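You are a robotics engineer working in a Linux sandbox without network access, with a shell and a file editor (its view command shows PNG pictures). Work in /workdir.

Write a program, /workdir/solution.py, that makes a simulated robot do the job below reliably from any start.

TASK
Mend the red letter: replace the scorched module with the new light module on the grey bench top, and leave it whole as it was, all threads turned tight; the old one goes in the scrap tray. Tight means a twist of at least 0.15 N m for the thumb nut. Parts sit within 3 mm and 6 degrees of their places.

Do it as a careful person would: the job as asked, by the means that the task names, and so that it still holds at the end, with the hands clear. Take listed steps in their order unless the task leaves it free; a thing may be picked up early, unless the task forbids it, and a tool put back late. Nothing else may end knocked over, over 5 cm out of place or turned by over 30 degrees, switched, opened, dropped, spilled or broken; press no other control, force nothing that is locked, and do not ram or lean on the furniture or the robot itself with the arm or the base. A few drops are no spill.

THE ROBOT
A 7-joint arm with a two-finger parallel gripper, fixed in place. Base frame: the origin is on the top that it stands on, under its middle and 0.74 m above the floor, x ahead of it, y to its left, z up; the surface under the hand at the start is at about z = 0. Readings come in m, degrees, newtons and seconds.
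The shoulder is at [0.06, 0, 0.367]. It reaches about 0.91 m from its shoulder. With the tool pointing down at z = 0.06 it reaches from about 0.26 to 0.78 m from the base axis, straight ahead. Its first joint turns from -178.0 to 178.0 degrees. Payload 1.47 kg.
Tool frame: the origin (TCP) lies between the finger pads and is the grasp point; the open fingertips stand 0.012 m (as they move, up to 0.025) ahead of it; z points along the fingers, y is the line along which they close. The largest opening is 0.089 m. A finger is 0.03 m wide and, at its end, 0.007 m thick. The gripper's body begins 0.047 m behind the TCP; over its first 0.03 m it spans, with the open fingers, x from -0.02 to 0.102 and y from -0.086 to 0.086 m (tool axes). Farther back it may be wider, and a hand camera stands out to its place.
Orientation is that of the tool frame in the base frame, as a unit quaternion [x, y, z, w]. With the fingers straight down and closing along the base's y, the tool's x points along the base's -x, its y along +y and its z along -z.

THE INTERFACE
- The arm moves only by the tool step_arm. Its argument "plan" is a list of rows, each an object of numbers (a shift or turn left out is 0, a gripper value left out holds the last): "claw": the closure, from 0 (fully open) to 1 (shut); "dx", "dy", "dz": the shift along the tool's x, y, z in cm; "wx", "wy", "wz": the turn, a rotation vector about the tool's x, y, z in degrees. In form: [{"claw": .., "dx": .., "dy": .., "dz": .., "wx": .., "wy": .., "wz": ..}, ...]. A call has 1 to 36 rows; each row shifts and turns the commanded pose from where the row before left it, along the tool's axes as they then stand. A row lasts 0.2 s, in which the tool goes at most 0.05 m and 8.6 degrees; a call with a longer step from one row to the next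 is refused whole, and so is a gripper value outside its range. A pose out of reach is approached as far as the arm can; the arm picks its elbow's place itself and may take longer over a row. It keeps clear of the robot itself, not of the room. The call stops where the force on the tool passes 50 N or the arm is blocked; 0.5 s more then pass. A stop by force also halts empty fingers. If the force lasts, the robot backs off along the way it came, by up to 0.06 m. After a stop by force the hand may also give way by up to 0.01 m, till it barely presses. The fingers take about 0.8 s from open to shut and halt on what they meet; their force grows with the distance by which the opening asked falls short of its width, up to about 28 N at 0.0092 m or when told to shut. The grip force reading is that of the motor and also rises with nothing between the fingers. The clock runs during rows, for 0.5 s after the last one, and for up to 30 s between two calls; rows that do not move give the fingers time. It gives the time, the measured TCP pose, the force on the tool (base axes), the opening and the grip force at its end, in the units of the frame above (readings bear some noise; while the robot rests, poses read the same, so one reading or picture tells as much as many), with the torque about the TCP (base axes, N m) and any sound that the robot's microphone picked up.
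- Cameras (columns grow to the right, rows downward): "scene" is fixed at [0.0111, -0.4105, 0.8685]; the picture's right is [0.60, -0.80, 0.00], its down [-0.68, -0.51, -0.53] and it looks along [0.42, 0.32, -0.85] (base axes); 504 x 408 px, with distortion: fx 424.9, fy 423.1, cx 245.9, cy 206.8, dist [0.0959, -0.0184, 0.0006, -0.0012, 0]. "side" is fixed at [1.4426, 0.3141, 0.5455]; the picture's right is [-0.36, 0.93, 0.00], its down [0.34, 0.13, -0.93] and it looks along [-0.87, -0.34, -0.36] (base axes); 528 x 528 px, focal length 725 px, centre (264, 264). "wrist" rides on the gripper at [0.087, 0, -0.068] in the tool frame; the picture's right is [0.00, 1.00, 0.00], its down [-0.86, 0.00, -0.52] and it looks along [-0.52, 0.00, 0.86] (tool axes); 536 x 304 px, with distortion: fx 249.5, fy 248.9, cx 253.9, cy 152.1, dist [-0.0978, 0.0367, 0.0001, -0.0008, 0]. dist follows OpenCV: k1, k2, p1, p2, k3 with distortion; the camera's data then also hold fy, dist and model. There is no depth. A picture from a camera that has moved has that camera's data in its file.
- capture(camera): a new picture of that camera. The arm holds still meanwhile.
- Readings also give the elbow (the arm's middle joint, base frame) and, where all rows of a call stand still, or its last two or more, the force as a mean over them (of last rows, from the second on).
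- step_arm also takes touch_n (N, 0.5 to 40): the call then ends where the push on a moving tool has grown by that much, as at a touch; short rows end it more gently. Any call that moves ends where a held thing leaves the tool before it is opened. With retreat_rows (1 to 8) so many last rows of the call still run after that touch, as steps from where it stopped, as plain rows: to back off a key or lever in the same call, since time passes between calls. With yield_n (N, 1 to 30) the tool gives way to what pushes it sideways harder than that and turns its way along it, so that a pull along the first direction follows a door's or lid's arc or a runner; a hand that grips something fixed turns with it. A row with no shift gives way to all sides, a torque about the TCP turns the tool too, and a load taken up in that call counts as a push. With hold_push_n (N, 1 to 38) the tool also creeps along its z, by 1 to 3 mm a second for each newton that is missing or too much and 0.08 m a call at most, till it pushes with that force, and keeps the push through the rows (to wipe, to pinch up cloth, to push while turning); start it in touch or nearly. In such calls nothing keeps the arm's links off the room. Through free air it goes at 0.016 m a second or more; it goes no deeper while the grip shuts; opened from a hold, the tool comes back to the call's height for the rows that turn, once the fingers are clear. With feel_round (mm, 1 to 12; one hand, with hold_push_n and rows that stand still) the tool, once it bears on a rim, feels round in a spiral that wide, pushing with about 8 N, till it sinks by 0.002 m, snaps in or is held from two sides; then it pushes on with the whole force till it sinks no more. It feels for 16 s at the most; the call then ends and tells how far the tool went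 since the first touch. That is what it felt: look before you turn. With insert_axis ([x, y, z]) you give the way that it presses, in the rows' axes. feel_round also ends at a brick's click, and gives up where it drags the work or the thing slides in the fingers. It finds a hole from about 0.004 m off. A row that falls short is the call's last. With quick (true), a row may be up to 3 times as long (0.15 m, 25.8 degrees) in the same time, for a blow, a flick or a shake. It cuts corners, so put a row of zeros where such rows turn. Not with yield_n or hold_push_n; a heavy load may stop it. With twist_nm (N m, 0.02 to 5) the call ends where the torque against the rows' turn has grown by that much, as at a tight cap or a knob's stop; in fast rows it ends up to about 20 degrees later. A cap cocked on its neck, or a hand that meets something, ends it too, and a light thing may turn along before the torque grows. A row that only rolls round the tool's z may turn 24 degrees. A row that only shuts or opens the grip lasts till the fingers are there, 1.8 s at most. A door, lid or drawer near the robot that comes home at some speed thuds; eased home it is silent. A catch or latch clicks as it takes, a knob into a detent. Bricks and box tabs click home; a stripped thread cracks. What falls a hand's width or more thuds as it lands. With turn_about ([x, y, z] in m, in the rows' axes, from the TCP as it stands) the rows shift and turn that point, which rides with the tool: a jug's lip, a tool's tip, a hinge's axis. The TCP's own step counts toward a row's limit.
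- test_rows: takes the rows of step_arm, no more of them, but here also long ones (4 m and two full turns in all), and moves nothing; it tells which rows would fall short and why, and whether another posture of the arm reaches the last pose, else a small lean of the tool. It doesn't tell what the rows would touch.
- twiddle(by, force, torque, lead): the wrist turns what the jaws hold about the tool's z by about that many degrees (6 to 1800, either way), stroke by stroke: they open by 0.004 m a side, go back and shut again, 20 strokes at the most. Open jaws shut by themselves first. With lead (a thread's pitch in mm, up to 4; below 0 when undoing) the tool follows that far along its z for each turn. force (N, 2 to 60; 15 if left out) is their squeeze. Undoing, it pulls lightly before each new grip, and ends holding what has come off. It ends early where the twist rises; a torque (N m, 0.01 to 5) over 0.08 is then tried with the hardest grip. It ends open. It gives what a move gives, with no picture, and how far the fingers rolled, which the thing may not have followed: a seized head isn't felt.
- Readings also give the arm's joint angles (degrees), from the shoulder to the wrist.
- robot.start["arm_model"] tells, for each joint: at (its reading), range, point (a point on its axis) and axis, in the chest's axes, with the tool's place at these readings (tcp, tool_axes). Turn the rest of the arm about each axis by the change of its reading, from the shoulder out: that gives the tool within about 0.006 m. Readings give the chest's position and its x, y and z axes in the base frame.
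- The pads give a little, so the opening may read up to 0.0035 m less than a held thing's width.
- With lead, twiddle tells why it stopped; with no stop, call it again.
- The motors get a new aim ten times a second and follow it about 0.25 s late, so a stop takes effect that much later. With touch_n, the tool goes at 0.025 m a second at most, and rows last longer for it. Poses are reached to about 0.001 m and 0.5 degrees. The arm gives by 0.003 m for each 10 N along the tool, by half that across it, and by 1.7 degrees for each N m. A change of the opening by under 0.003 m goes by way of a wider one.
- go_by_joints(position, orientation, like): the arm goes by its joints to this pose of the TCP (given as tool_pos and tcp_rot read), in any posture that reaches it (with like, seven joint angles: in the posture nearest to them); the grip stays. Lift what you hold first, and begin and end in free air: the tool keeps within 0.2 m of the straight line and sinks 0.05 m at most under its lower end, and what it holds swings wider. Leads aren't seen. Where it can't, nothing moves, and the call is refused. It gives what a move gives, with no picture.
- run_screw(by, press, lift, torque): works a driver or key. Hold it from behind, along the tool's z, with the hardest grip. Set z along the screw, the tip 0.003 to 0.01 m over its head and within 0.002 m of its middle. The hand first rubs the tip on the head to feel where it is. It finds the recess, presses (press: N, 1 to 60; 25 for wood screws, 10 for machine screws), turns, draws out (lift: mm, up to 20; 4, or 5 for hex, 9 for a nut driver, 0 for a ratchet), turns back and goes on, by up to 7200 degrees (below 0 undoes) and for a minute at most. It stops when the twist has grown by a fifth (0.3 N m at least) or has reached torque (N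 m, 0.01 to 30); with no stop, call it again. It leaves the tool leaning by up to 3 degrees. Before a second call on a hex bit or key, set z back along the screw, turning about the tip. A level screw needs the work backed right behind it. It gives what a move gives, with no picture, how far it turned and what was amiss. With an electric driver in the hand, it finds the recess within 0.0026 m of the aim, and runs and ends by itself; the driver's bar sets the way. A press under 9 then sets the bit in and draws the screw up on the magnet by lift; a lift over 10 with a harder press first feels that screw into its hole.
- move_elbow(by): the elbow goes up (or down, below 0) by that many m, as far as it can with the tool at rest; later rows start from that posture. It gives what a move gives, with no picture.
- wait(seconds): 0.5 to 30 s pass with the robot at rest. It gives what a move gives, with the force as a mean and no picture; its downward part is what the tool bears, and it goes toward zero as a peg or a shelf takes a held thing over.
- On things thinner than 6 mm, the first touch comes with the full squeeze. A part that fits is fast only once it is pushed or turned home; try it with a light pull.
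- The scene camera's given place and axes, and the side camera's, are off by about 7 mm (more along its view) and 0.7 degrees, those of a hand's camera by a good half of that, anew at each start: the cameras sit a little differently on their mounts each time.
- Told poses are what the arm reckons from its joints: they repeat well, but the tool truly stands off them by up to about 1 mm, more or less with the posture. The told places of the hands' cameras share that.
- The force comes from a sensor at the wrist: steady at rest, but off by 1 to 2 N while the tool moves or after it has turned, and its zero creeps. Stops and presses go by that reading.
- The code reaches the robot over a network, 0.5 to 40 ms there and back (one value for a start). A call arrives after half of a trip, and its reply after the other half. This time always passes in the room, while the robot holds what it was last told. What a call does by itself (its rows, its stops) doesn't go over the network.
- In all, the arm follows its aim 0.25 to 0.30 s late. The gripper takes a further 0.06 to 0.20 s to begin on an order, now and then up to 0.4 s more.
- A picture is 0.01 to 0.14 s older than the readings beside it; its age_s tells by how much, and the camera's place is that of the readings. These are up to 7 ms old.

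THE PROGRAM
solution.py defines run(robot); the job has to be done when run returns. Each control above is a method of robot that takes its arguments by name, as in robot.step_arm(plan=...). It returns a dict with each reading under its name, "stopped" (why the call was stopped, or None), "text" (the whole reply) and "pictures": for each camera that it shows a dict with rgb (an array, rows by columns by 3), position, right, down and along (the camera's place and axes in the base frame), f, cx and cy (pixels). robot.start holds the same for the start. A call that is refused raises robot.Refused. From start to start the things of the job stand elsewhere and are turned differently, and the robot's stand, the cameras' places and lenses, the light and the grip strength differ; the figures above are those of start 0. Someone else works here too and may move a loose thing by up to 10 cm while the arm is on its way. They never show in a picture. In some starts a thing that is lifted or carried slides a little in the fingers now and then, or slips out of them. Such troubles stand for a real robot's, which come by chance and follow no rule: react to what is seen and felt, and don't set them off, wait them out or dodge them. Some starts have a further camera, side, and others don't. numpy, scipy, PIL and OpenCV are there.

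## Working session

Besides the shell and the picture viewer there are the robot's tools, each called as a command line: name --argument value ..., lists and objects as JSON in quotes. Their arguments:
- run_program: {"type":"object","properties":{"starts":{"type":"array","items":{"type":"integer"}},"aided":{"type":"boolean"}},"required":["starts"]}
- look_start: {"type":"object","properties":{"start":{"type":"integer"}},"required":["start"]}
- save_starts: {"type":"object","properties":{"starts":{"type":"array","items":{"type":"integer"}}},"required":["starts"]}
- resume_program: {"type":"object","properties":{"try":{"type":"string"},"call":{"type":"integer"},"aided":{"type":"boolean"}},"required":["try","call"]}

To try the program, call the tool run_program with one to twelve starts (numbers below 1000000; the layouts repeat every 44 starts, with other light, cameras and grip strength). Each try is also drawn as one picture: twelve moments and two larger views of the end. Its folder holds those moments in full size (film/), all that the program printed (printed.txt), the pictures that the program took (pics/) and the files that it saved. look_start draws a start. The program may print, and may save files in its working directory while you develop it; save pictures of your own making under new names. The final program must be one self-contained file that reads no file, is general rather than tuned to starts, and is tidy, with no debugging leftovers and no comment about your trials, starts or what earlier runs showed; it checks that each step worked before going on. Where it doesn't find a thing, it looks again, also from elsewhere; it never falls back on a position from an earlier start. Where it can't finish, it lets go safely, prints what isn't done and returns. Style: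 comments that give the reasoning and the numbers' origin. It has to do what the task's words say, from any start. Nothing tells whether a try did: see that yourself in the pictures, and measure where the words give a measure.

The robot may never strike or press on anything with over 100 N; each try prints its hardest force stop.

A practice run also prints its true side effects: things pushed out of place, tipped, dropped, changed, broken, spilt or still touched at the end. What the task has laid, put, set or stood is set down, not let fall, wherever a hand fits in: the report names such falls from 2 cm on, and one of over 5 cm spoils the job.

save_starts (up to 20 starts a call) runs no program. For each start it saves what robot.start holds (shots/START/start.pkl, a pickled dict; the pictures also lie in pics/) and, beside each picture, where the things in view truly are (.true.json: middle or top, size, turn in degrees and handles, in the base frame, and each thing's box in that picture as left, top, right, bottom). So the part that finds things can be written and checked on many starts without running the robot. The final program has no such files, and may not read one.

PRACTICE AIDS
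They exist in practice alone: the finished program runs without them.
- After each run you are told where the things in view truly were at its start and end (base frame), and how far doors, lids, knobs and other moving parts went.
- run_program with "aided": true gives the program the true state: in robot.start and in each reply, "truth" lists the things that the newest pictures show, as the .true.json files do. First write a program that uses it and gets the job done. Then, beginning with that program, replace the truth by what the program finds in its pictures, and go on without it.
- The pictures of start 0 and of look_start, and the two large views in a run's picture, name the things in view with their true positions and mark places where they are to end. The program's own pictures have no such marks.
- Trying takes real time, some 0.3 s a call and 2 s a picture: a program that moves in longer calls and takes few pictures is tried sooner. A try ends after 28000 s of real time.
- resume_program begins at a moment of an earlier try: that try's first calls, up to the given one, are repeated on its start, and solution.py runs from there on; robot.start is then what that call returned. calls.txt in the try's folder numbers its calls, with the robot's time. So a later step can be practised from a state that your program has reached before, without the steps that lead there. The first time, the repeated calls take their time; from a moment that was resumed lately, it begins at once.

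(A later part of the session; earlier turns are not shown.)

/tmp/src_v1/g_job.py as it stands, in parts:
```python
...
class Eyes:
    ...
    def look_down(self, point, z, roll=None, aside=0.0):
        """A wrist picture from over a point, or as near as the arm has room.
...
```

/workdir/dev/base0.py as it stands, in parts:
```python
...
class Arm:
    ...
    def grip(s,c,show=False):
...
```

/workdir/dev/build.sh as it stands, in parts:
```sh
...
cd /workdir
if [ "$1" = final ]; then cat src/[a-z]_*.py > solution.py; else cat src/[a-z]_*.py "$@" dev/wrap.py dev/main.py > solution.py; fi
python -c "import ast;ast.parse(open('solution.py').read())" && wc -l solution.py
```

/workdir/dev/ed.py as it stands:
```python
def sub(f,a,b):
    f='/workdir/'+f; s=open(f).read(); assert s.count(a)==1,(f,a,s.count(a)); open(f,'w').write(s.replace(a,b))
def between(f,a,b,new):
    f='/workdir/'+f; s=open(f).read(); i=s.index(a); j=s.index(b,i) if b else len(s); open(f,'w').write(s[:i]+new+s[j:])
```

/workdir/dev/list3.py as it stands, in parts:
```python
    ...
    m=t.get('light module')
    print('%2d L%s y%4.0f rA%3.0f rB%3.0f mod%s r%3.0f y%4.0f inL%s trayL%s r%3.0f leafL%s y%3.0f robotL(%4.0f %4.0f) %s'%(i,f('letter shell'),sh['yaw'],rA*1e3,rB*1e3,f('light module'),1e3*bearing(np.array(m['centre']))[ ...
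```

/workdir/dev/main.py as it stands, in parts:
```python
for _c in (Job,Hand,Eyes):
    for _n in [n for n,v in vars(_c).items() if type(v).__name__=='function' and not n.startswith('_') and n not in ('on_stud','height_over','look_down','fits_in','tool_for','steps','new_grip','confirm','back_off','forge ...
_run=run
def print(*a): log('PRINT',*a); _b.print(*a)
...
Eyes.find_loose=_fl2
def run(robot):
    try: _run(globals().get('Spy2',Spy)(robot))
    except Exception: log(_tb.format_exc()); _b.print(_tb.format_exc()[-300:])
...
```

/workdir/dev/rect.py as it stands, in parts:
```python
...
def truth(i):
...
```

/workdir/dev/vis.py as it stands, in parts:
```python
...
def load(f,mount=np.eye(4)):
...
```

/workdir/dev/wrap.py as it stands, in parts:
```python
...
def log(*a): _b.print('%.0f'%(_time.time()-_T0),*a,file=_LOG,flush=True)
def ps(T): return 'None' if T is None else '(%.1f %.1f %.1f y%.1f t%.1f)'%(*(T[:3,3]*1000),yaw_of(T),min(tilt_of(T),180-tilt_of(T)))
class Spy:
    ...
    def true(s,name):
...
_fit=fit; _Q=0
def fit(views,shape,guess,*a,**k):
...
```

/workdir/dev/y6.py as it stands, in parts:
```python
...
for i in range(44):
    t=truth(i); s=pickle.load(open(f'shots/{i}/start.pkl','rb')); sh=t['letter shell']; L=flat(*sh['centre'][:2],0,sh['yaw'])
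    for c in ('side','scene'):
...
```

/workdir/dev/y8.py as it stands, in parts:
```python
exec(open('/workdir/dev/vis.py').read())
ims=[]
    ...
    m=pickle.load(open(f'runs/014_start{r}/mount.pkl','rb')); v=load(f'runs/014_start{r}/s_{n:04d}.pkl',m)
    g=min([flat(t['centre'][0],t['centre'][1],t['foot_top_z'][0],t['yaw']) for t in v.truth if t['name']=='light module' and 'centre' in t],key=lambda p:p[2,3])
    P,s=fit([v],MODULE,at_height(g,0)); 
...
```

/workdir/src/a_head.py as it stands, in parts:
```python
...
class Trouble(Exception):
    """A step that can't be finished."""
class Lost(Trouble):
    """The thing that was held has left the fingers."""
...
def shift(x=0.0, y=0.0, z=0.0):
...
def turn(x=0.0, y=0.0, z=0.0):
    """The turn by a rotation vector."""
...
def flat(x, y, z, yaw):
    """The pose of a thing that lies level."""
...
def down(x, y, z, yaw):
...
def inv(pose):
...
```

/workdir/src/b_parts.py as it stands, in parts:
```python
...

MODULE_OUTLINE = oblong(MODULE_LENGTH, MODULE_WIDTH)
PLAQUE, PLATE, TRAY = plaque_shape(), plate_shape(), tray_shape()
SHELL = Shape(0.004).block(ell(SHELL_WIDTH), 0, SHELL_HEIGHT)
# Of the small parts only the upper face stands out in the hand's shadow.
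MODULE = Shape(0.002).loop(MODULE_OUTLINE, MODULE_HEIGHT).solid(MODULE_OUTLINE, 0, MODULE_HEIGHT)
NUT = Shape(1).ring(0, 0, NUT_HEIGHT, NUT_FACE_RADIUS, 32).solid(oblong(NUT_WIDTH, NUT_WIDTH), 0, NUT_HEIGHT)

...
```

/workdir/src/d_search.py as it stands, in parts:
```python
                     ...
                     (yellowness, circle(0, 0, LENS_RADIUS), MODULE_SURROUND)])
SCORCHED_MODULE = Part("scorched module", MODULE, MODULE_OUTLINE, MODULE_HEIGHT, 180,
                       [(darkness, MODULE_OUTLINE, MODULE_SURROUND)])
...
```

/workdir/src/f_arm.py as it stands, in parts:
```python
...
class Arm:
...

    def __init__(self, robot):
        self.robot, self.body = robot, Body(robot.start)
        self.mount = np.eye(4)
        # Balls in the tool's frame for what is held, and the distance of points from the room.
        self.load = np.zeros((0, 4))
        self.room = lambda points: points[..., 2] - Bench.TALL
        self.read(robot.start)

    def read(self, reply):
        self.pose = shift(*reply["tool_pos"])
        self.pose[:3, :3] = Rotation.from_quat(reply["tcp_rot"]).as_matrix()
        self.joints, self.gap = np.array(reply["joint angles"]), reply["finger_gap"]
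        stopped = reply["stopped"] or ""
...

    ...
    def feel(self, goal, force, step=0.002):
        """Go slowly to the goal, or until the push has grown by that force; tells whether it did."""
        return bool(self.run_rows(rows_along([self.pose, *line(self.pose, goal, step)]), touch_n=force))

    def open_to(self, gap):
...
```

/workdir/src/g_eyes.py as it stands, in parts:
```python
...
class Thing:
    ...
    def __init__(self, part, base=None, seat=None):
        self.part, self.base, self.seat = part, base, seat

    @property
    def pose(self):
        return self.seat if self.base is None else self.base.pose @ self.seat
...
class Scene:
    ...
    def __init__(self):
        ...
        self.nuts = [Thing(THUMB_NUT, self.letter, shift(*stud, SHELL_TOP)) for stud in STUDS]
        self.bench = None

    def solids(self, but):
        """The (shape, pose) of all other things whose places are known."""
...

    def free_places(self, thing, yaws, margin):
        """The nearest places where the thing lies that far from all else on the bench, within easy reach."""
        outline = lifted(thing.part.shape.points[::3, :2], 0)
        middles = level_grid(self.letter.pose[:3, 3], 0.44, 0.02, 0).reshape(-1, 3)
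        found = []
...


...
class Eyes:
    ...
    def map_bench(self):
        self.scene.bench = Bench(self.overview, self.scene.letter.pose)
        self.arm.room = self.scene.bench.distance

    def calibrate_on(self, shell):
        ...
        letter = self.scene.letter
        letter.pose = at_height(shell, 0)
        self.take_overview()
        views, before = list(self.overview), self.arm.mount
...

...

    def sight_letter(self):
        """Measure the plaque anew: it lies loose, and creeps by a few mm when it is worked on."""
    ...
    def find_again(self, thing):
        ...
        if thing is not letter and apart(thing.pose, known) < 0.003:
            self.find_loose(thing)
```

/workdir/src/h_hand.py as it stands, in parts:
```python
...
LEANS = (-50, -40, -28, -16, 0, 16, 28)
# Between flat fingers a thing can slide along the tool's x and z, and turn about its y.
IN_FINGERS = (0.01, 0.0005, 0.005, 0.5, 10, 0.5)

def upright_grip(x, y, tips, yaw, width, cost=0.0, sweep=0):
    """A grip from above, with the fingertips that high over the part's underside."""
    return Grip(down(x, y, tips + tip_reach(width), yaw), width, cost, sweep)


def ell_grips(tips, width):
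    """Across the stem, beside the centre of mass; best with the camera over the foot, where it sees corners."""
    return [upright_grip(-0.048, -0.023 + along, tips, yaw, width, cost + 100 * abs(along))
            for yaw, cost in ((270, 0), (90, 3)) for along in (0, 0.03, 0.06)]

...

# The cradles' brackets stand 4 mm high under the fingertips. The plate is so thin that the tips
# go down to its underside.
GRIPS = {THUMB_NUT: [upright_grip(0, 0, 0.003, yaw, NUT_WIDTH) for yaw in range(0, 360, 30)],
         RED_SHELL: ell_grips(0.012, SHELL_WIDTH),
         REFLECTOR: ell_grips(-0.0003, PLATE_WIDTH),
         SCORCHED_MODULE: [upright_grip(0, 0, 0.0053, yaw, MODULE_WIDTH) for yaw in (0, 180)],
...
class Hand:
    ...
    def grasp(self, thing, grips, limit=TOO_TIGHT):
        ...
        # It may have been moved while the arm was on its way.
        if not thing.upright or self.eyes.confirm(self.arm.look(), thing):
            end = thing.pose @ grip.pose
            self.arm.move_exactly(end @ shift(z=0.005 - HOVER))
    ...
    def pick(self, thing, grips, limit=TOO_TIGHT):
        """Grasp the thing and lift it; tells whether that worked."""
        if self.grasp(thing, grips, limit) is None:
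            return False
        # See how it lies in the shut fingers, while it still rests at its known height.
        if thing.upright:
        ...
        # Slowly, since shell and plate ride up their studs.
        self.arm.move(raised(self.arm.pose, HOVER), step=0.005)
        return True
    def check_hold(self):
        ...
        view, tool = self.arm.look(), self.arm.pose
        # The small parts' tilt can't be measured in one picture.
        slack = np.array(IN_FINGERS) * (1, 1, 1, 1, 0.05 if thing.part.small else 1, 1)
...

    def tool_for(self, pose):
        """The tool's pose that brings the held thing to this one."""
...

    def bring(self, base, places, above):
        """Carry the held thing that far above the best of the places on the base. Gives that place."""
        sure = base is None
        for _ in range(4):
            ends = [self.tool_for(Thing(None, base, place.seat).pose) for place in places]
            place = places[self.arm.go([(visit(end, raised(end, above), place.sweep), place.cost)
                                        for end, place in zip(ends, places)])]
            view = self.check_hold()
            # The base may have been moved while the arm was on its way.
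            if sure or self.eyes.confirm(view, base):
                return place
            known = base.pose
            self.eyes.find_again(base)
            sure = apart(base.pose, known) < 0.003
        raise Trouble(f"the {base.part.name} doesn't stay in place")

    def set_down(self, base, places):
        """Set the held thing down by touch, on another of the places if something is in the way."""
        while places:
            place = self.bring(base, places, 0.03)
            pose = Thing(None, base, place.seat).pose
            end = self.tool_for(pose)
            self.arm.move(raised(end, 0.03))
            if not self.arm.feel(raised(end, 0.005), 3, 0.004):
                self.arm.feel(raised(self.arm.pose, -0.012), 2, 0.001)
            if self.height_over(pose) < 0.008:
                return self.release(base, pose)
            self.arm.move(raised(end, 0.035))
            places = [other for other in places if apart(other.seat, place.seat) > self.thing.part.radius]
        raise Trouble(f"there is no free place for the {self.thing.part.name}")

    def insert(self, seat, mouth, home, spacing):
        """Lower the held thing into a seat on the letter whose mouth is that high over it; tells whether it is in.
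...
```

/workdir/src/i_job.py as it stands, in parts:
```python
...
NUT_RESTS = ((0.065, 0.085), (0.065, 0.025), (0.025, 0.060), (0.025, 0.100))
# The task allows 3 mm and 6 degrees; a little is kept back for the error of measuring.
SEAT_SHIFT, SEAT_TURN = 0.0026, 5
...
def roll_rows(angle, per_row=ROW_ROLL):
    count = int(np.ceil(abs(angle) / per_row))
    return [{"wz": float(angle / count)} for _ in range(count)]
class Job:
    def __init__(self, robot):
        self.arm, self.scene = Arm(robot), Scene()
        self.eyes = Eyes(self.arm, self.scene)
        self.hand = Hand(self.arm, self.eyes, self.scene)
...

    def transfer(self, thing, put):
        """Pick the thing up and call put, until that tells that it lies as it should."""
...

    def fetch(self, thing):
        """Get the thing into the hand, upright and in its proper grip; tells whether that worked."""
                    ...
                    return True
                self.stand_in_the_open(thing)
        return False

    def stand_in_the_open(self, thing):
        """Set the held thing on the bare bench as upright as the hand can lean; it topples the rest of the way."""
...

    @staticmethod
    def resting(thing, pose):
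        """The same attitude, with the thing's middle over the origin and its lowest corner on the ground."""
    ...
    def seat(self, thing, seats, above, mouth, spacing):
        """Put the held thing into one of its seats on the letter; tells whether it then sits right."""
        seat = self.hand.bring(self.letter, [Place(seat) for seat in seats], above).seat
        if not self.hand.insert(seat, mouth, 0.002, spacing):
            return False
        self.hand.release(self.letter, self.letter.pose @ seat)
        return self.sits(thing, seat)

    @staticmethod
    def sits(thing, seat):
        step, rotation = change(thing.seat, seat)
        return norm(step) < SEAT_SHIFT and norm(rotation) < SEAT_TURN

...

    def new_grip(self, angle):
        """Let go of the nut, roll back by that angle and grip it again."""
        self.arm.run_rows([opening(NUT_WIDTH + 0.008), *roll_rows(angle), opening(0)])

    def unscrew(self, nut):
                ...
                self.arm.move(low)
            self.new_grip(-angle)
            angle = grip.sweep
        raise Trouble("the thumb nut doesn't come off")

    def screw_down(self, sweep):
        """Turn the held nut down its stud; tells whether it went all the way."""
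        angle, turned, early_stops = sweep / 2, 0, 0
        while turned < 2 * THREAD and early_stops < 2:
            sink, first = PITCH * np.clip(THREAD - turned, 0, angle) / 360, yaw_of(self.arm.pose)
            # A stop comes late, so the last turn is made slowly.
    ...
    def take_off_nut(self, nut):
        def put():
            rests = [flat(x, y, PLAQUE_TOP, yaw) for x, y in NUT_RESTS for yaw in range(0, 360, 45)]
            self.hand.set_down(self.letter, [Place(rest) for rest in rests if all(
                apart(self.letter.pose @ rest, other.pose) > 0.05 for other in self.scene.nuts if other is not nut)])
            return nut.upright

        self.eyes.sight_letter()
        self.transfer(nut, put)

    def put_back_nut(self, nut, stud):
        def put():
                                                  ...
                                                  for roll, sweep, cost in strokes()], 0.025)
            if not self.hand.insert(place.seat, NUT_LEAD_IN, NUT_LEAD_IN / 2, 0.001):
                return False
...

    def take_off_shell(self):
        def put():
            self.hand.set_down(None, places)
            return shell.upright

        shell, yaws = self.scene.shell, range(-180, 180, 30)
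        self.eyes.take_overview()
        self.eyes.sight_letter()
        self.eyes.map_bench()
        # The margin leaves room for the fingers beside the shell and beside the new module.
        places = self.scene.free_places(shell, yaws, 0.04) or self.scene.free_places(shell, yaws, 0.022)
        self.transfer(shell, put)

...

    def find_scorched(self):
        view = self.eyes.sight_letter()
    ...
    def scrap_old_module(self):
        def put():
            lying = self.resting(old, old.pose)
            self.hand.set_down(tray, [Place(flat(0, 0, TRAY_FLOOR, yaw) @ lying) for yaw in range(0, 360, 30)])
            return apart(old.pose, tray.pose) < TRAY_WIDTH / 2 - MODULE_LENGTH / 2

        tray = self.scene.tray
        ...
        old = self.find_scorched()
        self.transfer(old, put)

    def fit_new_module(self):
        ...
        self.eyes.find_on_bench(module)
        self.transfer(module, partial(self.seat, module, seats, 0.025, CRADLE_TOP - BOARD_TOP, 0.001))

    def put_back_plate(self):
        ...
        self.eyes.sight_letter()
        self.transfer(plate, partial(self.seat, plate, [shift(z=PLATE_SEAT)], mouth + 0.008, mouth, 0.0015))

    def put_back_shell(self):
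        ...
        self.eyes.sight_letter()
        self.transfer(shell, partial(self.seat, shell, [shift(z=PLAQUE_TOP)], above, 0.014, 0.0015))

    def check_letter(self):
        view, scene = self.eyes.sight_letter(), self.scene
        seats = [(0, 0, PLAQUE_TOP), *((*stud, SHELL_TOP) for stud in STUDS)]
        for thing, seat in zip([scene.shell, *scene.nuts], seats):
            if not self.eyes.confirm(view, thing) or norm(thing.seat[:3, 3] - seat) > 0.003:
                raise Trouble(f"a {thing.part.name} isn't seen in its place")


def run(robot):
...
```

```bash
cd /workdir && cat > /tmp/e2.py <<'E'
exec(open('/workdir/dev/ed.py').read())
f='src/b_parts.py'
sub(f,'''MODULE_OUTLINE = oblong(MODULE_LENGTH, MODULE_WIDTH)
PLAQUE,''','''def module_shape(pads):
    """The upper face, with the copper pads at these places along it."""
    shape = Shape(0.002).loop(MODULE_OUTLINE, MODULE_HEIGHT).solid(MODULE_OUTLINE, 0, MODULE_HEIGHT)
    for x in pads:
        shape.loop(oblong(0.004, 0.010) + (x, 0), MODULE_HEIGHT)
    return shape


MODULE_OUTLINE = oblong(MODULE_LENGTH, MODULE_WIDTH)
PLAQUE,''')
sub(f,'''MODULE = Shape(0.002).loop(MODULE_OUTLINE, MODULE_HEIGHT).solid(MODULE_OUTLINE, 0, MODULE_HEIGHT)
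NUT''','''MODULE, SOOTY_MODULE = module_shape((-0.013, 0.013)), module_shape(())
NUT''')
sub('src/d_search.py','Part("scorched module", MODULE,','Part("scorched module", SOOTY_MODULE,')
f='src/f_arm.py'
sub(f,'''    def __init__(self, robot):
        self.robot, self.body = robot, Body(robot.start)
        self.mount = np.eye(4)
        # Balls in the tool's frame for what is held, and the distance of points from the room.
        self.load = np.zeros((0, 4))
        self.room = lambda points: points[..., 2] - Bench.TALL
''','''    def __init__(self, robot, room):
        self.robot, self.body, self.room = robot, Body(robot.start), room
        self.mount = np.eye(4)
        # Balls in the tool's frame for what is held.
        self.load = np.zeros((0, 4))
''')
sub(f,'''        return bool(self.run_rows(rows_along([self.pose, *line(self.pose, goal, step)]), touch_n=force))
''','''        stopped = self.run_rows(rows_along([self.pose, *line(self.pose, goal, step)]), touch_n=force)
        if stopped and "blocked" in stopped:
            raise Trouble(f"the arm was stopped ({stopped})")
        return bool(stopped)
''')

f='src/g_eyes.py'
sub(f,'''        self.part, self.base, self.seat = part, base, seat
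''','''        self.part, self.base, self.seat = part, base, seat
        # Whether a search found it just where a single look had missed it, as happens in poor light.
        self.faint = False
''')
sub(f,'''        self.bench = None

''','''        self.bench = self.walls = None

    def room(self, points):
        """How far points are from walls and tall things; until the bench is mapped, one may stand anywhere."""
        tall = points[..., 2] - Bench.TALL if self.bench is None else self.bench.distance(points)
        return tall if self.walls is None else np.minimum(tall, self.walls.distance(points))

''')
between(f,'    def free_places','        middles = level_grid','''    def free_places(self, thing, outline, yaws, margin):
        """The nearest places within easy reach where the outline lies that far from all else on the bench."""
        outline = lifted(outline[::3, :2], 0)
''')
sub(f,'''        self.scene.bench = Bench(self.overview, self.scene.letter.pose)
        self.arm.room = self.scene.bench.distance
''','''        self.scene.bench = Bench(self.overview, self.scene.letter.pose, self.scene.walls)
''')
sub(f,'''        letter.pose = at_height(shell, 0)
''','''        letter.pose, self.scene.walls = at_height(shell, 0), Walls(shell)
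''')
sub(f,'''    def sight_letter(self):''','''    def still_there(self, view, thing):
        return self.confirm(view, thing) or thing.faint

    def sight_letter(self):''')
sub(f,'''            self.find_loose(thing)


''','''            self.find_loose(thing)
        thing.faint = apart(thing.pose, known) < 0.003


''')

f='src/h_hand.py'
between(f,'# Between flat fingers','\n\ndef upright_grip','''# Between flat fingers a thing can slide along the tool's x and z, and turn about its y. For a small thing,
# one picture can't tell these apart, so what is seen is put down to the slide that its weight makes.
IN_FINGERS, DOWN_FINGERS = (0.01, 0.0005, 0.005, 0.5, 10, 0.5), (1e-6, 0.0005, 0.005, 1e-4, 1e-4, 0.5)
''')
sub(f,'''def ell_grips(tips, width):''','''def ell_grips(tips, width, cost=0):''')
sub(f,'''width, cost + 100 * abs(along))
            for yaw, cost in ((270, 0), (90, 3))''','''width, cost + more + 100 * along)
            for yaw, more in ((270, 0), (90, 3))''')
sub(f,'''# The cradles' brackets stand 4 mm high under the fingertips. The plate is so thin that the tips
# go down to its underside.''','''# The cradles' brackets stand 4 mm high under the fingertips. The plate is so thin that it is held
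# safely only with the tips well past it, which they can't be when it lies flat on the bench.''')
sub(f,'ell_grips(-0.0003, PLATE_WIDTH),','ell_grips(-0.008, PLATE_WIDTH) + ell_grips(-0.0003, PLATE_WIDTH, 8),')
sub(f,'''or self.eyes.confirm(self.arm.look(), thing):
            end''','''or self.eyes.still_there(self.arm.look(), thing):
            end''')
sub(f,'''        if self.grasp(thing, grips, limit) is None:
            return False
''','''        grip = self.grasp(thing, grips, limit)
        if grip is None:
            return False
        way_back = -HOVER * (thing.pose @ grip.pose)[:3, 2]
''')
sub(f,'self.arm.move(raised(self.arm.pose, HOVER), step=0.005)','self.arm.move(changed(self.arm.pose, way_back), step=0.005)')
between(f,"        # The small parts' tilt can't",'    def tool_for','''        slack = DOWN_FINGERS if thing.part.small else IN_FINGERS

        def slid(x, z, tip):
            guess = tool @ shift(x, 0, z + 0.02) @ turn(y=tip) @ shift(z=-0.02) @ thing.seat
            return fit([view], thing.part.shape, guess, slack, 8 if tip else 4, axes=tool[:3, :3])

        pose, share = best(slid(0, z, 0) for z in (0, 0.003, 0.006, 0.009))
        if share < 0.75 and not thing.part.small:
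            pose, share = best([(pose, share), *(slid(x, z, tip) for x in (-0.005, 0, 0.005) for z in (0, 0.005)
                                                 for tip in (-12, -6, -2, 2, 6, 12))])
        # A small part's slide is measured no better than 1.2 mm.
        if share > AGREES and (not thing.part.small or change(thing.pose, pose)[0] @ tool[:3, 2] > 0.0012):
            thing.pose = pose
        return view

''')
between(f,'    def bring(','    def insert(','''    def bring(self, base, places, above):
        """Carry the held thing that far above the best of the places on the base.

        Gives that place, or None if the base has been moved meanwhile.
        """
        ends = [self.tool_for(Thing(None, base, place.seat).pose) for place in places]
        place = places[self.arm.go([(visit(end, raised(end, above), place.sweep), place.cost)
                                    for end, place in zip(ends, places)])]
        view = self.check_hold()
        return place if base is None or self.eyes.still_there(view, base) else None

    def set_down(self, base, places):
        """Set the held thing down by touch, on another place if something is in the way; tells whether it was."""
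        while places:
            place = self.bring(base, places, 0.03)
            if place is None:
                break
            pose = Thing(None, base, place.seat).pose
            end = self.tool_for(pose)
            self.arm.move(raised(end, 0.03))
            if not self.arm.feel(raised(end, 0.005), 3, 0.004):
                self.arm.feel(raised(self.arm.pose, -0.012), 2, 0.001)
            if self.height_over(pose) < 0.0095:
                self.release(base, pose)
                return True
            self.arm.move(raised(end, 0.035))
            places = [other for other in places if apart(other.seat, place.seat) > self.thing.part.radius]
        return False

''')

f='src/i_job.py'
sub(f,'''# The task allows 3 mm''','''# The plate is parked across the crook of the shell, where the fingertips have room to pass it.
# Its centre of mass then lies 0.02 within its supports.
ACROSS_SHELL = flat(-0.0114, -0.0466, SHELL_HEIGHT, -165)
# The task allows 3 mm''')
sub(f,'''        self.arm, self.scene = Arm(robot), Scene()
''','''        self.scene = Scene()
        self.arm = Arm(robot, self.scene.room)
''')
between(f,'    def transfer(','    def fetch(','''    def transfer(self, thing, base, put):
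        """Pick the thing up and call put, until that tells that it lies on the base as it should."""
        for _ in range(ATTEMPTS):
            try:
                if self.fetch(thing) and put():
                    return
                if self.hand.thing is thing:
                    # Either it or the base isn't where it is thought to be: begin afresh with an empty hand.
                    self.put_aside(thing)
                    self.eyes.find_again(base)
            except Lost:
                self.hand.forget()
                self.arm.move(drawn_back(self.arm.pose, TRAVEL_HEIGHT + 0.02))
                self.eyes.find_loose(thing)
        raise Trouble(f"the {thing.part.name} couldn't be brought to its place")

''')
sub(f,'                self.stand_in_the_open(thing)','                self.put_aside(thing)')
between(f,'    def stand_in_the_open','    @staticmethod\n    def resting','''    def put_aside(self, thing):
        """Set the held thing on the bare bench, with room for the fingers beside it; tells whether it is upright."""
        for margin in (0.07, 0.03) if thing.part.small else (0.04, 0.022):
            if self.hand.set_down(None, self.places_aside(thing, margin)):
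                return thing.upright
        raise Trouble(f"there is no free place for the {thing.part.name}")

    def places_aside(self, thing, margin):
        outline, yaws = thing.part.shape.points, range(-180, 180, 30)
        if thing.part is RED_SHELL:
            outline = np.vstack([outline, apply(ACROSS_SHELL, PLATE.points)])
        if not thing.part.small:
            return self.scene.free_places(thing, outline, yaws, margin)
        # A small thing is set down as upright as the hand can lean; it topples the rest of the way.
        held = min((down(0, 0, 0, 0) @ turn(y=lean) @ thing.seat for lean in LEANS), key=tilt_of)
        places = [Place(spot.seat @ turn(z=yaw) @ self.resting(thing, held), spot.cost)
                  for spot in self.scene.free_places(thing, outline, [0], margin)[:6] for yaw in yaws]
        return [place for place in places
                if self.hand.fits_in(raised(self.hand.tool_for(place.seat), 0.003), thing, 0.05)]

''')
sub(f,'''        seat = self.hand.bring(self.letter, [Place(seat) for seat in seats], above).seat
        if not self.hand.insert(seat, mouth, 0.002, spacing):
            return False
        self.hand.release(self.letter, self.letter.pose @ seat)
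        return self.sits(thing, seat)

    @staticmethod
    def sits(thing, seat):
        step, rotation = change(thing.seat, seat)
''','''        place = self.hand.bring(self.letter, [Place(seat) for seat in seats], above)
        if place is None or not self.hand.insert(place.seat, mouth, 0.002, spacing):
            return False
        self.hand.release(self.letter, self.letter.pose @ place.seat)
        step, rotation = change(thing.seat, place.seat)
''')
sub(f,'''    def new_grip(self, angle):
        """Let go of the nut, roll back by that angle and grip it again."""
        self.arm.run_rows([opening(NUT_WIDTH + 0.008), *roll_rows(angle), opening(0)])
''','''    def new_grip(self, angle, lower=0.0):
        """Let go of the nut, roll back by that angle and grip it again."""
        rows = roll_rows(angle)
        rows[0]["dz"] = float(100 * lower)
        self.arm.run_rows([opening(NUT_WIDTH + 0.008), *rows, opening(0)])
        if self.arm.gap < NUT_WIDTH - 0.005:
            raise Lost("the thumb nut fell off its stud")
''')
sub(f,'''        angle, turned, early_stops = sweep / 2, 0, 0
''','''        angle, turned, early_stops = sweep / 2, 0, 0
        slid = self.hand.thing.seat[2, 3] - GRIPS[THUMB_NUT][0].pose[2, 3]
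''')
sub(f,'''            self.new_grip(-angle)
            angle, turned = sweep, turned + angle
''','''            self.new_grip(-angle, slid * (slid > 0.001))
            angle, turned, slid = sweep, turned + angle, 0
''')
sub(f,'''    count = int(np.ceil(abs(angle) / per_row))''','''    count = max(1, int(np.ceil(abs(angle) / per_row)))''')
sub(f,'''            self.hand.set_down(self.letter, [Place(rest) for rest in rests if all(
                apart(self.letter.pose @ rest, other.pose) > 0.05 for other in self.scene.nuts if other is not nut)])
            return nut.upright

        self.eyes.sight_letter()
        self.transfer(nut, put)
''','''            free = [Place(rest) for rest in rests if all(
                apart(self.letter.pose @ rest, other.pose) > 0.05 for other in self.scene.nuts if other is not nut)]
            return self.hand.set_down(self.letter, free) and nut.upright

        self.eyes.sight_letter()
        self.transfer(nut, self.letter, put)
''')
sub(f,'            if not self.hand.insert(place.seat, NUT_LEAD_IN','            if place is None or not self.hand.insert(place.seat, NUT_LEAD_IN')
sub(f,'        self.transfer(nut, put)','        self.transfer(nut, self.letter, put)')
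between(f,'    def take_off_shell','    def find_scorched','''    def take_off_shell(self):
        self.eyes.take_overview()
        self.eyes.sight_letter()
        self.eyes.map_bench()
        self.transfer(self.scene.shell, None, partial(self.put_aside, self.scene.shell))

    def take_off_plate(self):
        plate, shell = self.scene.plate, self.scene.shell
        self.eyes.sight_letter()
        self.transfer(plate, shell, lambda: self.hand.set_down(shell, [Place(ACROSS_SHELL)]) and plate.upright)

''')
sub(f,'''            self.hand.set_down(tray, [Place(flat(0, 0, TRAY_FLOOR, yaw) @ lying) for yaw in range(0, 360, 30)])
            return apart(old.pose, tray.pose) < TRAY_WIDTH / 2 - MODULE_LENGTH / 2
''','''            places = [Place(flat(0, 0, TRAY_FLOOR, yaw) @ lying) for yaw in range(0, 360, 30)]
            return self.hand.set_down(tray, places) and apart(old.pose, tray.pose) < (TRAY_WIDTH - MODULE_LENGTH) / 2
''')
sub(f,'self.transfer(old, put)','self.transfer(old, tray, put)')
sub(f,'self.transfer(module, partial','self.transfer(module, self.letter, partial')
sub(f,'self.transfer(plate, partial','self.transfer(plate, self.letter, partial')
sub(f,'self.transfer(shell, partial(self.seat','self.transfer(shell, self.letter, partial(self.seat')
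between(f,'    def check_letter','\n\ndef run','''    def check_letter(self):
        view, shell = self.eyes.sight_letter(), self.scene.shell
        if not self.eyes.confirm(view, shell) or apart(shell.pose, self.letter.pose) > 0.003:
            raise Trouble("the shell isn't seen in its place")
        tops = apply(self.letter.pose, lifted(STUDS, SHELL_TOP + NUT_HEIGHT))
        if any(yellowness(view.colours(view.project(top[None])))[0] < 0.3 for top in tops[view.shows(tops)]):
            raise Trouble("a thumb nut isn't seen on its stud")
''')
sub('dev/wrap.py',"'still'" if False else "'confirm','back_off'","'confirm','still_there','places_aside','back_off'")
sub('dev/wrap.py','''def run(robot):
    try: _run(''','''_ch=Hand.check_hold
def _ch2(s):
    global _Q; _Q=1; a=s.thing.seat
    try: v=_ch(s)
    finally: _Q=0
    r=s.arm.robot; t=[x for x in r.true(s.thing.part.name.replace('red ','letter ')) if apart(x,s.thing.pose)<0.02] if r.truth else []
    log('   held',s.thing.part.name,'moved',*[np.round(x*k,1) for x,k in zip(change(a,s.thing.seat),(1e3,1))],'share %.2f'%_fit([v],s.thing.part.shape,s.thing.pose,FIXED,2)[1],ps(s.thing.pose),'true',*map(ps,t)); return v
Hand.check_hold=_ch2
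_cf=Eyes.confirm
def _cf2(s,v,t):
    global _Q; _Q=1; a=t.pose; r=_cf(s,v,t); _Q=0
    log('   confirm',t.part.name,ps(a),'->',ps(t.pose),'share %.2f'%_fit([v],t.part.shape,t.pose,LEVEL if not r else FIXED,6 if not r else 2,s.scene.solids(t))[1],'' if r else 'UNSEEN'); return r
Eyes.confirm=_cf2
def run(robot):
    try: _run(''') if False else None
E
python /tmp/e2.py; grep -n "def run" dev/wrap.py dev/main.py; grep -n "'confirm'" dev/*.py | cut -c1-40
```

```text
dev/main.py:16:def run(robot):
dev/main.py:2:    for _n in [n for n,v iTraceback (most recent call last):
  File "/tmp/e2.py", line 277, in <module>
    sub('dev/wrap.py',"'still'" if False else "'confirm','back_off'","'confirm','still_there','places_aside','back_off'")
    ~~~^^^^^^^^^^^^^^^^^^^^^^^^^^^^^^^^^^^^^^^^^^^^^^^^^^^^^^^^^^^^^^^^^^^^^^^^^^^^^^^^^^^^^^^^^^^^^^^^^^^^^^^^^^^^^^^^^^
  File "<string>", line 2, in sub
AssertionError: ('/workdir/dev/wrap.py', "'confirm','back_off'", 0)
```

```bash
cd /workdir && cat > /tmp/e3.py <<'E'
exec(open('/workdir/dev/ed.py').read())
sub('dev/main.py',"'confirm','back_off'","'confirm','still_there','places_aside','check_hold','back_off'")
sub('dev/main.py','''def run(robot):
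''','''_ch=Hand.check_hold
def _ch2(s):
    global _Q; _Q=1; a=s.thing.seat
    try: v=_ch(s)
    finally: _Q=0
    r=s.arm.robot; t=[x for x in r.true(s.thing.part.name.replace('red ','letter ')) if apart(x,s.thing.pose)<0.02] if r.truth else []
    log('   held',s.thing.part.name,'moved',*[np.round(x*k,1) for x,k in zip(change(a,s.thing.seat),(1e3,1))],'share %.2f'%_fit([v],s.thing.part.shape,s.thing.pose,FIXED,2)[1],ps(s.thing.pose),'true',*map(ps,t)); return v
Hand.check_hold=_ch2
_cf=Eyes.confirm
def _cf2(s,v,t):
    global _Q; _Q=1; a=t.pose; r=_cf(s,v,t); _Q=0
    log('   confirm',t.part.name,ps(a),'->',ps(t.pose),'share %.2f'%_fit([v],t.part.shape,t.pose,LEVEL if not r else FIXED,6 if not r else 2,s.scene.solids(t))[1],'' if r else 'UNSEEN'); return r
Eyes.confirm=_cf2
def run(robot):
''')
E
python /tmp/e3.py
cat > dev/q6.py <<'E'
# offline dry run of the whole job over layouts, with a kinematic fake robot and true places
exec(open('/workdir/dev/vis.py').read())
sys.path.insert(0,'dev'); from rect import truth
V='-v' in sys.argv
class Fake:
    class Refused(Exception): pass
    def __init__(s,start):
        s.start=start; s.b=Body(start); s.q=np.array([start['joint angles']]); s.T=s.b.tools(s.b.frames(s.q))[0]; s.gap=FULL_GAP; s.w=0; s.sw=0; s.rows=0; s.width=0.02
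    def reply(s,stop=None): return {'tool_pos':s.T[:3,3],'tcp_rot':Rotation.from_matrix(s.T[:3,:3]).as_quat(),'joint angles':s.q[0],'finger_gap':s.gap,'stopped':stop,'text':''}
    def step_arm(s,plan,touch_n=None,twist_nm=None):
        path=[]
        if touch_n and touch_n<4 and abs(plan[0]['dz'])<0.25 and plan[0]['dz']>0: plan=plan[:4]
        for r in plan:
            if 'claw' in r: s.gap=max(s.width*(r['claw']==1),(1-r['claw'])*FULL_GAP)
            s.T=s.T@shift(*[r.get(k,0)/100 for k in('dx','dy','dz')])@turn(*[r.get(k,0) for k in('wx','wy','wz')]); path.append(s.T)
        w=0
        for T in path:
            s.q,e=s.b.follow(s.q,T[None],8); w=max(w,100*(e[0]>0.002)+s.b.strain(s.q,np.vstack([hand_balls(s.gap),s.j.arm.load]),s.room)[0])
        s.w=max(s.w,w); s.rows+=len(plan)+2; V and len(plan)>3 and 'claw' not in plan[0] and 'dx' in plan[0] and print('   ',ps(s.T),np.round(s.q[0]),'%.1f'%w)
        return s.reply('twist' if twist_nm and abs(plan[-1]['wz'])<=10 else None)
    def go_by_joints(s,position,orientation,like):
        s.q=np.array([like]); s.T=s.b.tools(s.b.frames(s.q))[0]; s.sw+=1; V and print('    J',np.round(like)); return s.reply()
def dry(i):
    r=Fake(pickle.load(open(f'shots/{i}/start.pkl','rb'))); T=truth(i); j=r.j=Job(r); j.arm.read(r.reply()); e=j.eyes; sc=j.scene; out=[]
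    P=lambda n:flat(*T[n]['centre'][:2],0,T[n]['yaw']); L=P('letter shell'); M=P('light module'); TR=P('scrap tray') if 'scrap tray' in T else L@flat(-0.25,-0.1+0.04*(i%5),0,20)
    leaf=apply(inv(L),T['leaflet']['centre']) if 'leaflet' in T else (0,0.25,0)
    class B(Bench):
        def __init__(s):
            s.points=level_grid(L[:3,3],s.HALF,s.CELL,0); p=apply(inv(L),s.points); x,y=p[...,0],p[...,1]
            tall=((y>leaf[1]-0.1)&(abs(x-leaf[0])<0.23))|(y>0.38)|(x>0.6)|(y<-0.39)
            s.elbow_room=s.depth(~tall&(STAND.distance(shift(z=-STAND_LOW),s.points)>0)&(TRAY.distance(TR,s.points)>0.01)&(MODULE.distance(M,s.points)>0.01)&(PLAQUE.distance(L,s.points)>0.005))
            tall&=STAND.distance(shift(z=-STAND_LOW),s.points)>0.06
            s.inside_tall=s.depth(tall)-s.depth(~tall)
    bench=B(); W=Walls(L); r.room=lambda p:np.minimum(bench.distance(p),W.distance(p))
    j.arm.look=lambda *a:None; e.confirm=lambda *a:True; j.hand.check_hold=lambda:None; j.hand.height_over=lambda p:0
    def mapb(): sc.bench=bench
    e.map_bench=mapb
    def survey():
        j.arm.move(at_least(j.arm.pose,SURVEY_HEIGHT)); r.w=0; e.look_down(L[:3,3],SURVEY_HEIGHT); sc.letter.pose,sc.walls=L,W; e.take_overview(); mapb()
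        for z,ss in ((0.19, ((120, 0.07), (40, -0.08), (-40, 0.08), (-120, -0.07))),(0.12, ((-100, 0), (0, 0), (100, 0)))):
            for s in ss: e.look_down(L[:3,3],z,*s)
    e.survey=survey; e.sight_letter=lambda:e.look_down(L[:3,3],0.17)
    def fob(t): t.seat=TR if t is sc.tray else M; e.look_down(t.seat[:3,3],0.15)
    e.find_on_bench=fob
    def fs():
        e.sight_letter(); o=sc.modules[int(sys.argv[1])]; o.part,j.cradle=SCORCHED_MODULE,o.seat; return o
    j.find_scorched=fs; j.check_letter=e.sight_letter
    ot=j.arm.open_to
    def open_to(g):
        if g==0: r.width=r.gap-LEEWAY
        ot(g)
    j.arm.open_to=open_to
    g0=j.hand.grasp; note=[]
    def grasp(t,*a):
        g=g0(t,*a); 
        if abs(g.sweep) not in (0,180) or g.cost: note.append('c%.1f'%g.cost)
        return g
    j.hand.grasp=grasp
    for k,(n,f) in enumerate(j.steps()):
        V and print(n); t=time.time()
        try: f()
        except Trouble as x: out.append('FAIL %s: %s'%(n,x)); break
        out.append('%.0f%s%s'%(r.w,'J'*r.sw,''.join(note))); r.w=r.sw=0; note.clear()
    return out,r.rows*0.2
for i in [int(a) for a in sys.argv[2:] if a!='-v']:
    t=time.time(); o,s=dry(i); print('%2d'%i,' '.join('%-5s'%x for x in o),'sim %.0f cpu %.0fs'%(s,time.time()-t),flush=True)
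E
export OMP_NUM_THREADS=1; (python dev/q6.py 1 $(seq 0 2 43) > /tmp/a.txt 2>&1 &) ; python dev/q6.py 1 $(seq 1 2 43) > /tmp/b.txt 2>&1; sleep 15; sort -n /tmp/a.txt /tmp/b.txt
```

```text
 0 0     1     5JJJJ 0     1     0     0JJc2.0 2JJJJ 1     85    0     0     sim 564 cpu 20s
 1 0     0     41JJJ 0JJJJ 0     0     1JJJc2.0c0.4 0     0     0     1     1     sim 580 cpu 23s
 2 0JJ   0     1JJJJc4.0 0JJJJJ 0     0     1     0     1     0     5JJJ  0     sim 558 cpu 14s
 3 0     0     124JJJ 0JJJJJ 0     0     0     0     0     0     0     0     sim 522 cpu 11s
 4 0     0     1JJJ  0JJJJ 0     0     1     0     0     0     0JJJJ 0     sim 526 cpu 12s
 5 0     0     257JJJJ 0JJJJJJJJ 0     0     0     0     0JJ   0     2JJ   0     sim 533 cpu 13s
 6 1     1     0JJJ  0JJJJ 0     0     35    1     0     1     0JJJ  0     sim 538 cpu 13s
 7 0     0     0     0     0     0     0c0.7 0J    0     0     0     0     sim 538 cpu 11s
 8 0     0     0     0     0     0     7     0JJ   0     0     0     0     sim 525 cpu 9s
 9 0     0     0     0     0     0     3JJJJ 0JJJ  0     0     0     0     sim 526 cpu 9s
10 1     0     0     1     0     0     0     0     0J    0     0JJJ  0     sim 553 cpu 11s
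11 0     0     173JJJJ 0JJJJ 0     0     1c0.7 0     0     0     0JJJJ 0     sim 555 cpu 15s
12 0     0     3JJJJ 1JJJJ 1JJ   0     0J    1JJJJ 1     8     1     0     sim 535 cpu 11s
13 0     0     231JJJJ 1JJJJ 0     0     0JJ   0JJJ  0     0     0JJJ  0     sim 535 cpu 12s
14 0     0     2     0     0     0     0     0     0     0     0     0     sim 515 cpu 8s
15 0     1     0     1JJJ  0     0     0     0     0     0     1     1     sim 524 cpu 8s
16 0     1     0     1JJ   0     0     2     0     0     0     0     0     sim 529 cpu 9s
17 0     0     256JJJJ 0JJJJJJJJ 0     0     0     0     0     0     0JJJJ 0     sim 533 cpu 14s
18 0     0     2     0     0     0     0     0     0     0     0     0     sim 548 cpu 10s
19 0     0     0JJJJ 1     0     0     1c0.7 0     0     0     0     0     sim 564 cpu 20s
20 0JJ   1     1     1JJJ  0     0     1     0     0     0     0     0     sim 531 cpu 10s
21 0     0     0JJJ  1     1     0     0JJJJ 0     0     0     3JJJ  1     sim 548 cpu 13s
22 0     0     1JJJc4.0 0JJJJJ 0     0     3     1     0JJ   0     0JJJJJJJ 0     sim 577 cpu 15s
23 0     0     1JJJJ 0JJJ  0JJ   0     0JJ   0     0     1     0     0     sim 520 cpu 10s
24 0     0     1JJJ  0JJJJ 0     0     0JJJ  0JJJJ 0     9     0     0     sim 530 cpu 11s
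25 0     0     256JJJJ 0JJJJJJJJ 0     0     1JJJJ 0JJJ  0     0     0JJ   0     sim 536 cpu 14s
26 0     0     1JJJJ 0JJJ  0     0     0J    1     1     1     0     0     sim 526 cpu 10s
27 0     0     3JJJJc1.0 0JJJ  2     1     0     0JJJ  0     0     0     0     sim 529 cpu 14s
28 0JJ   0JJJJ 7JJJJJJc1.0 0JJJJJJJ 0     0     0c1.0 0     0     1     4     2     sim 575 cpu 20s
29 0     0     232JJJJ 1JJJJ 0     0     0J    0JJJ  0     0     0JJJ  0     sim 535 cpu 15s
30 0     0     1JJJ  0JJJJ 0     0     0     0     0     0     0J    0     sim 526 cpu 16s
31 0JJ   0     1JJJJc4.0 0JJJJJ 0     0     1JJc1.0 0     0     0     0JJJJJJJ 0     sim 594 cpu 20s
32 3JJJJJ 0     6JJJJ 1JJ   0     0     1     0     0     0     0JJJJ 0     sim 544 cpu 17s
33 2JJJJJ 0     232JJJJ 1JJJJ 0     0     1JJ   0     0JJJJ 0     2     0     sim 536 cpu 15s
34 0     0     4     0     1     0     0J    0     0     0     1     0     sim 550 cpu 11s
35 0     0     43JJJJ 1JJJJJJ 0     0     0JJ   0     0JJJJ 1     1     0     sim 538 cpu 15s
36 0     0     0     0     0     0     0JJJ  0     0     2     1     0     sim 524 cpu 11s
37 0JJ   0     0     0     0     0     0     0     0     0     0     0     sim 520 cpu 10s
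38 0     0     111JJJJ 0JJJJJJJ 0     1     0JJJJc1.0 0     0     0     0JJJ  0     sim 561 cpu 18s
39 0     1     5JJJJ 0     0     0     1JJ   2     2JJJ  0     0JJJJ 0     sim 535 cpu 15s
40 0     0     124JJJ 0JJJJJ 0     0     0JJ   0JJJ  0     0     0JJJ  0     sim 525 cpu 15s
41 0     0     0JJJ  1     1     0     0     0JJJ  0JJJJ 0     0     0     sim 547 cpu 13s
42 0     0     46JJJJ 0JJJJJ 0     0J    0     0     0     0     0     0     sim 524 cpu 13s
43 0     0     0JJJJc4.0 0JJJJJ 0     0     0c1.0 0     0     0     2JJ   0     sim 582 cpu 16s
```

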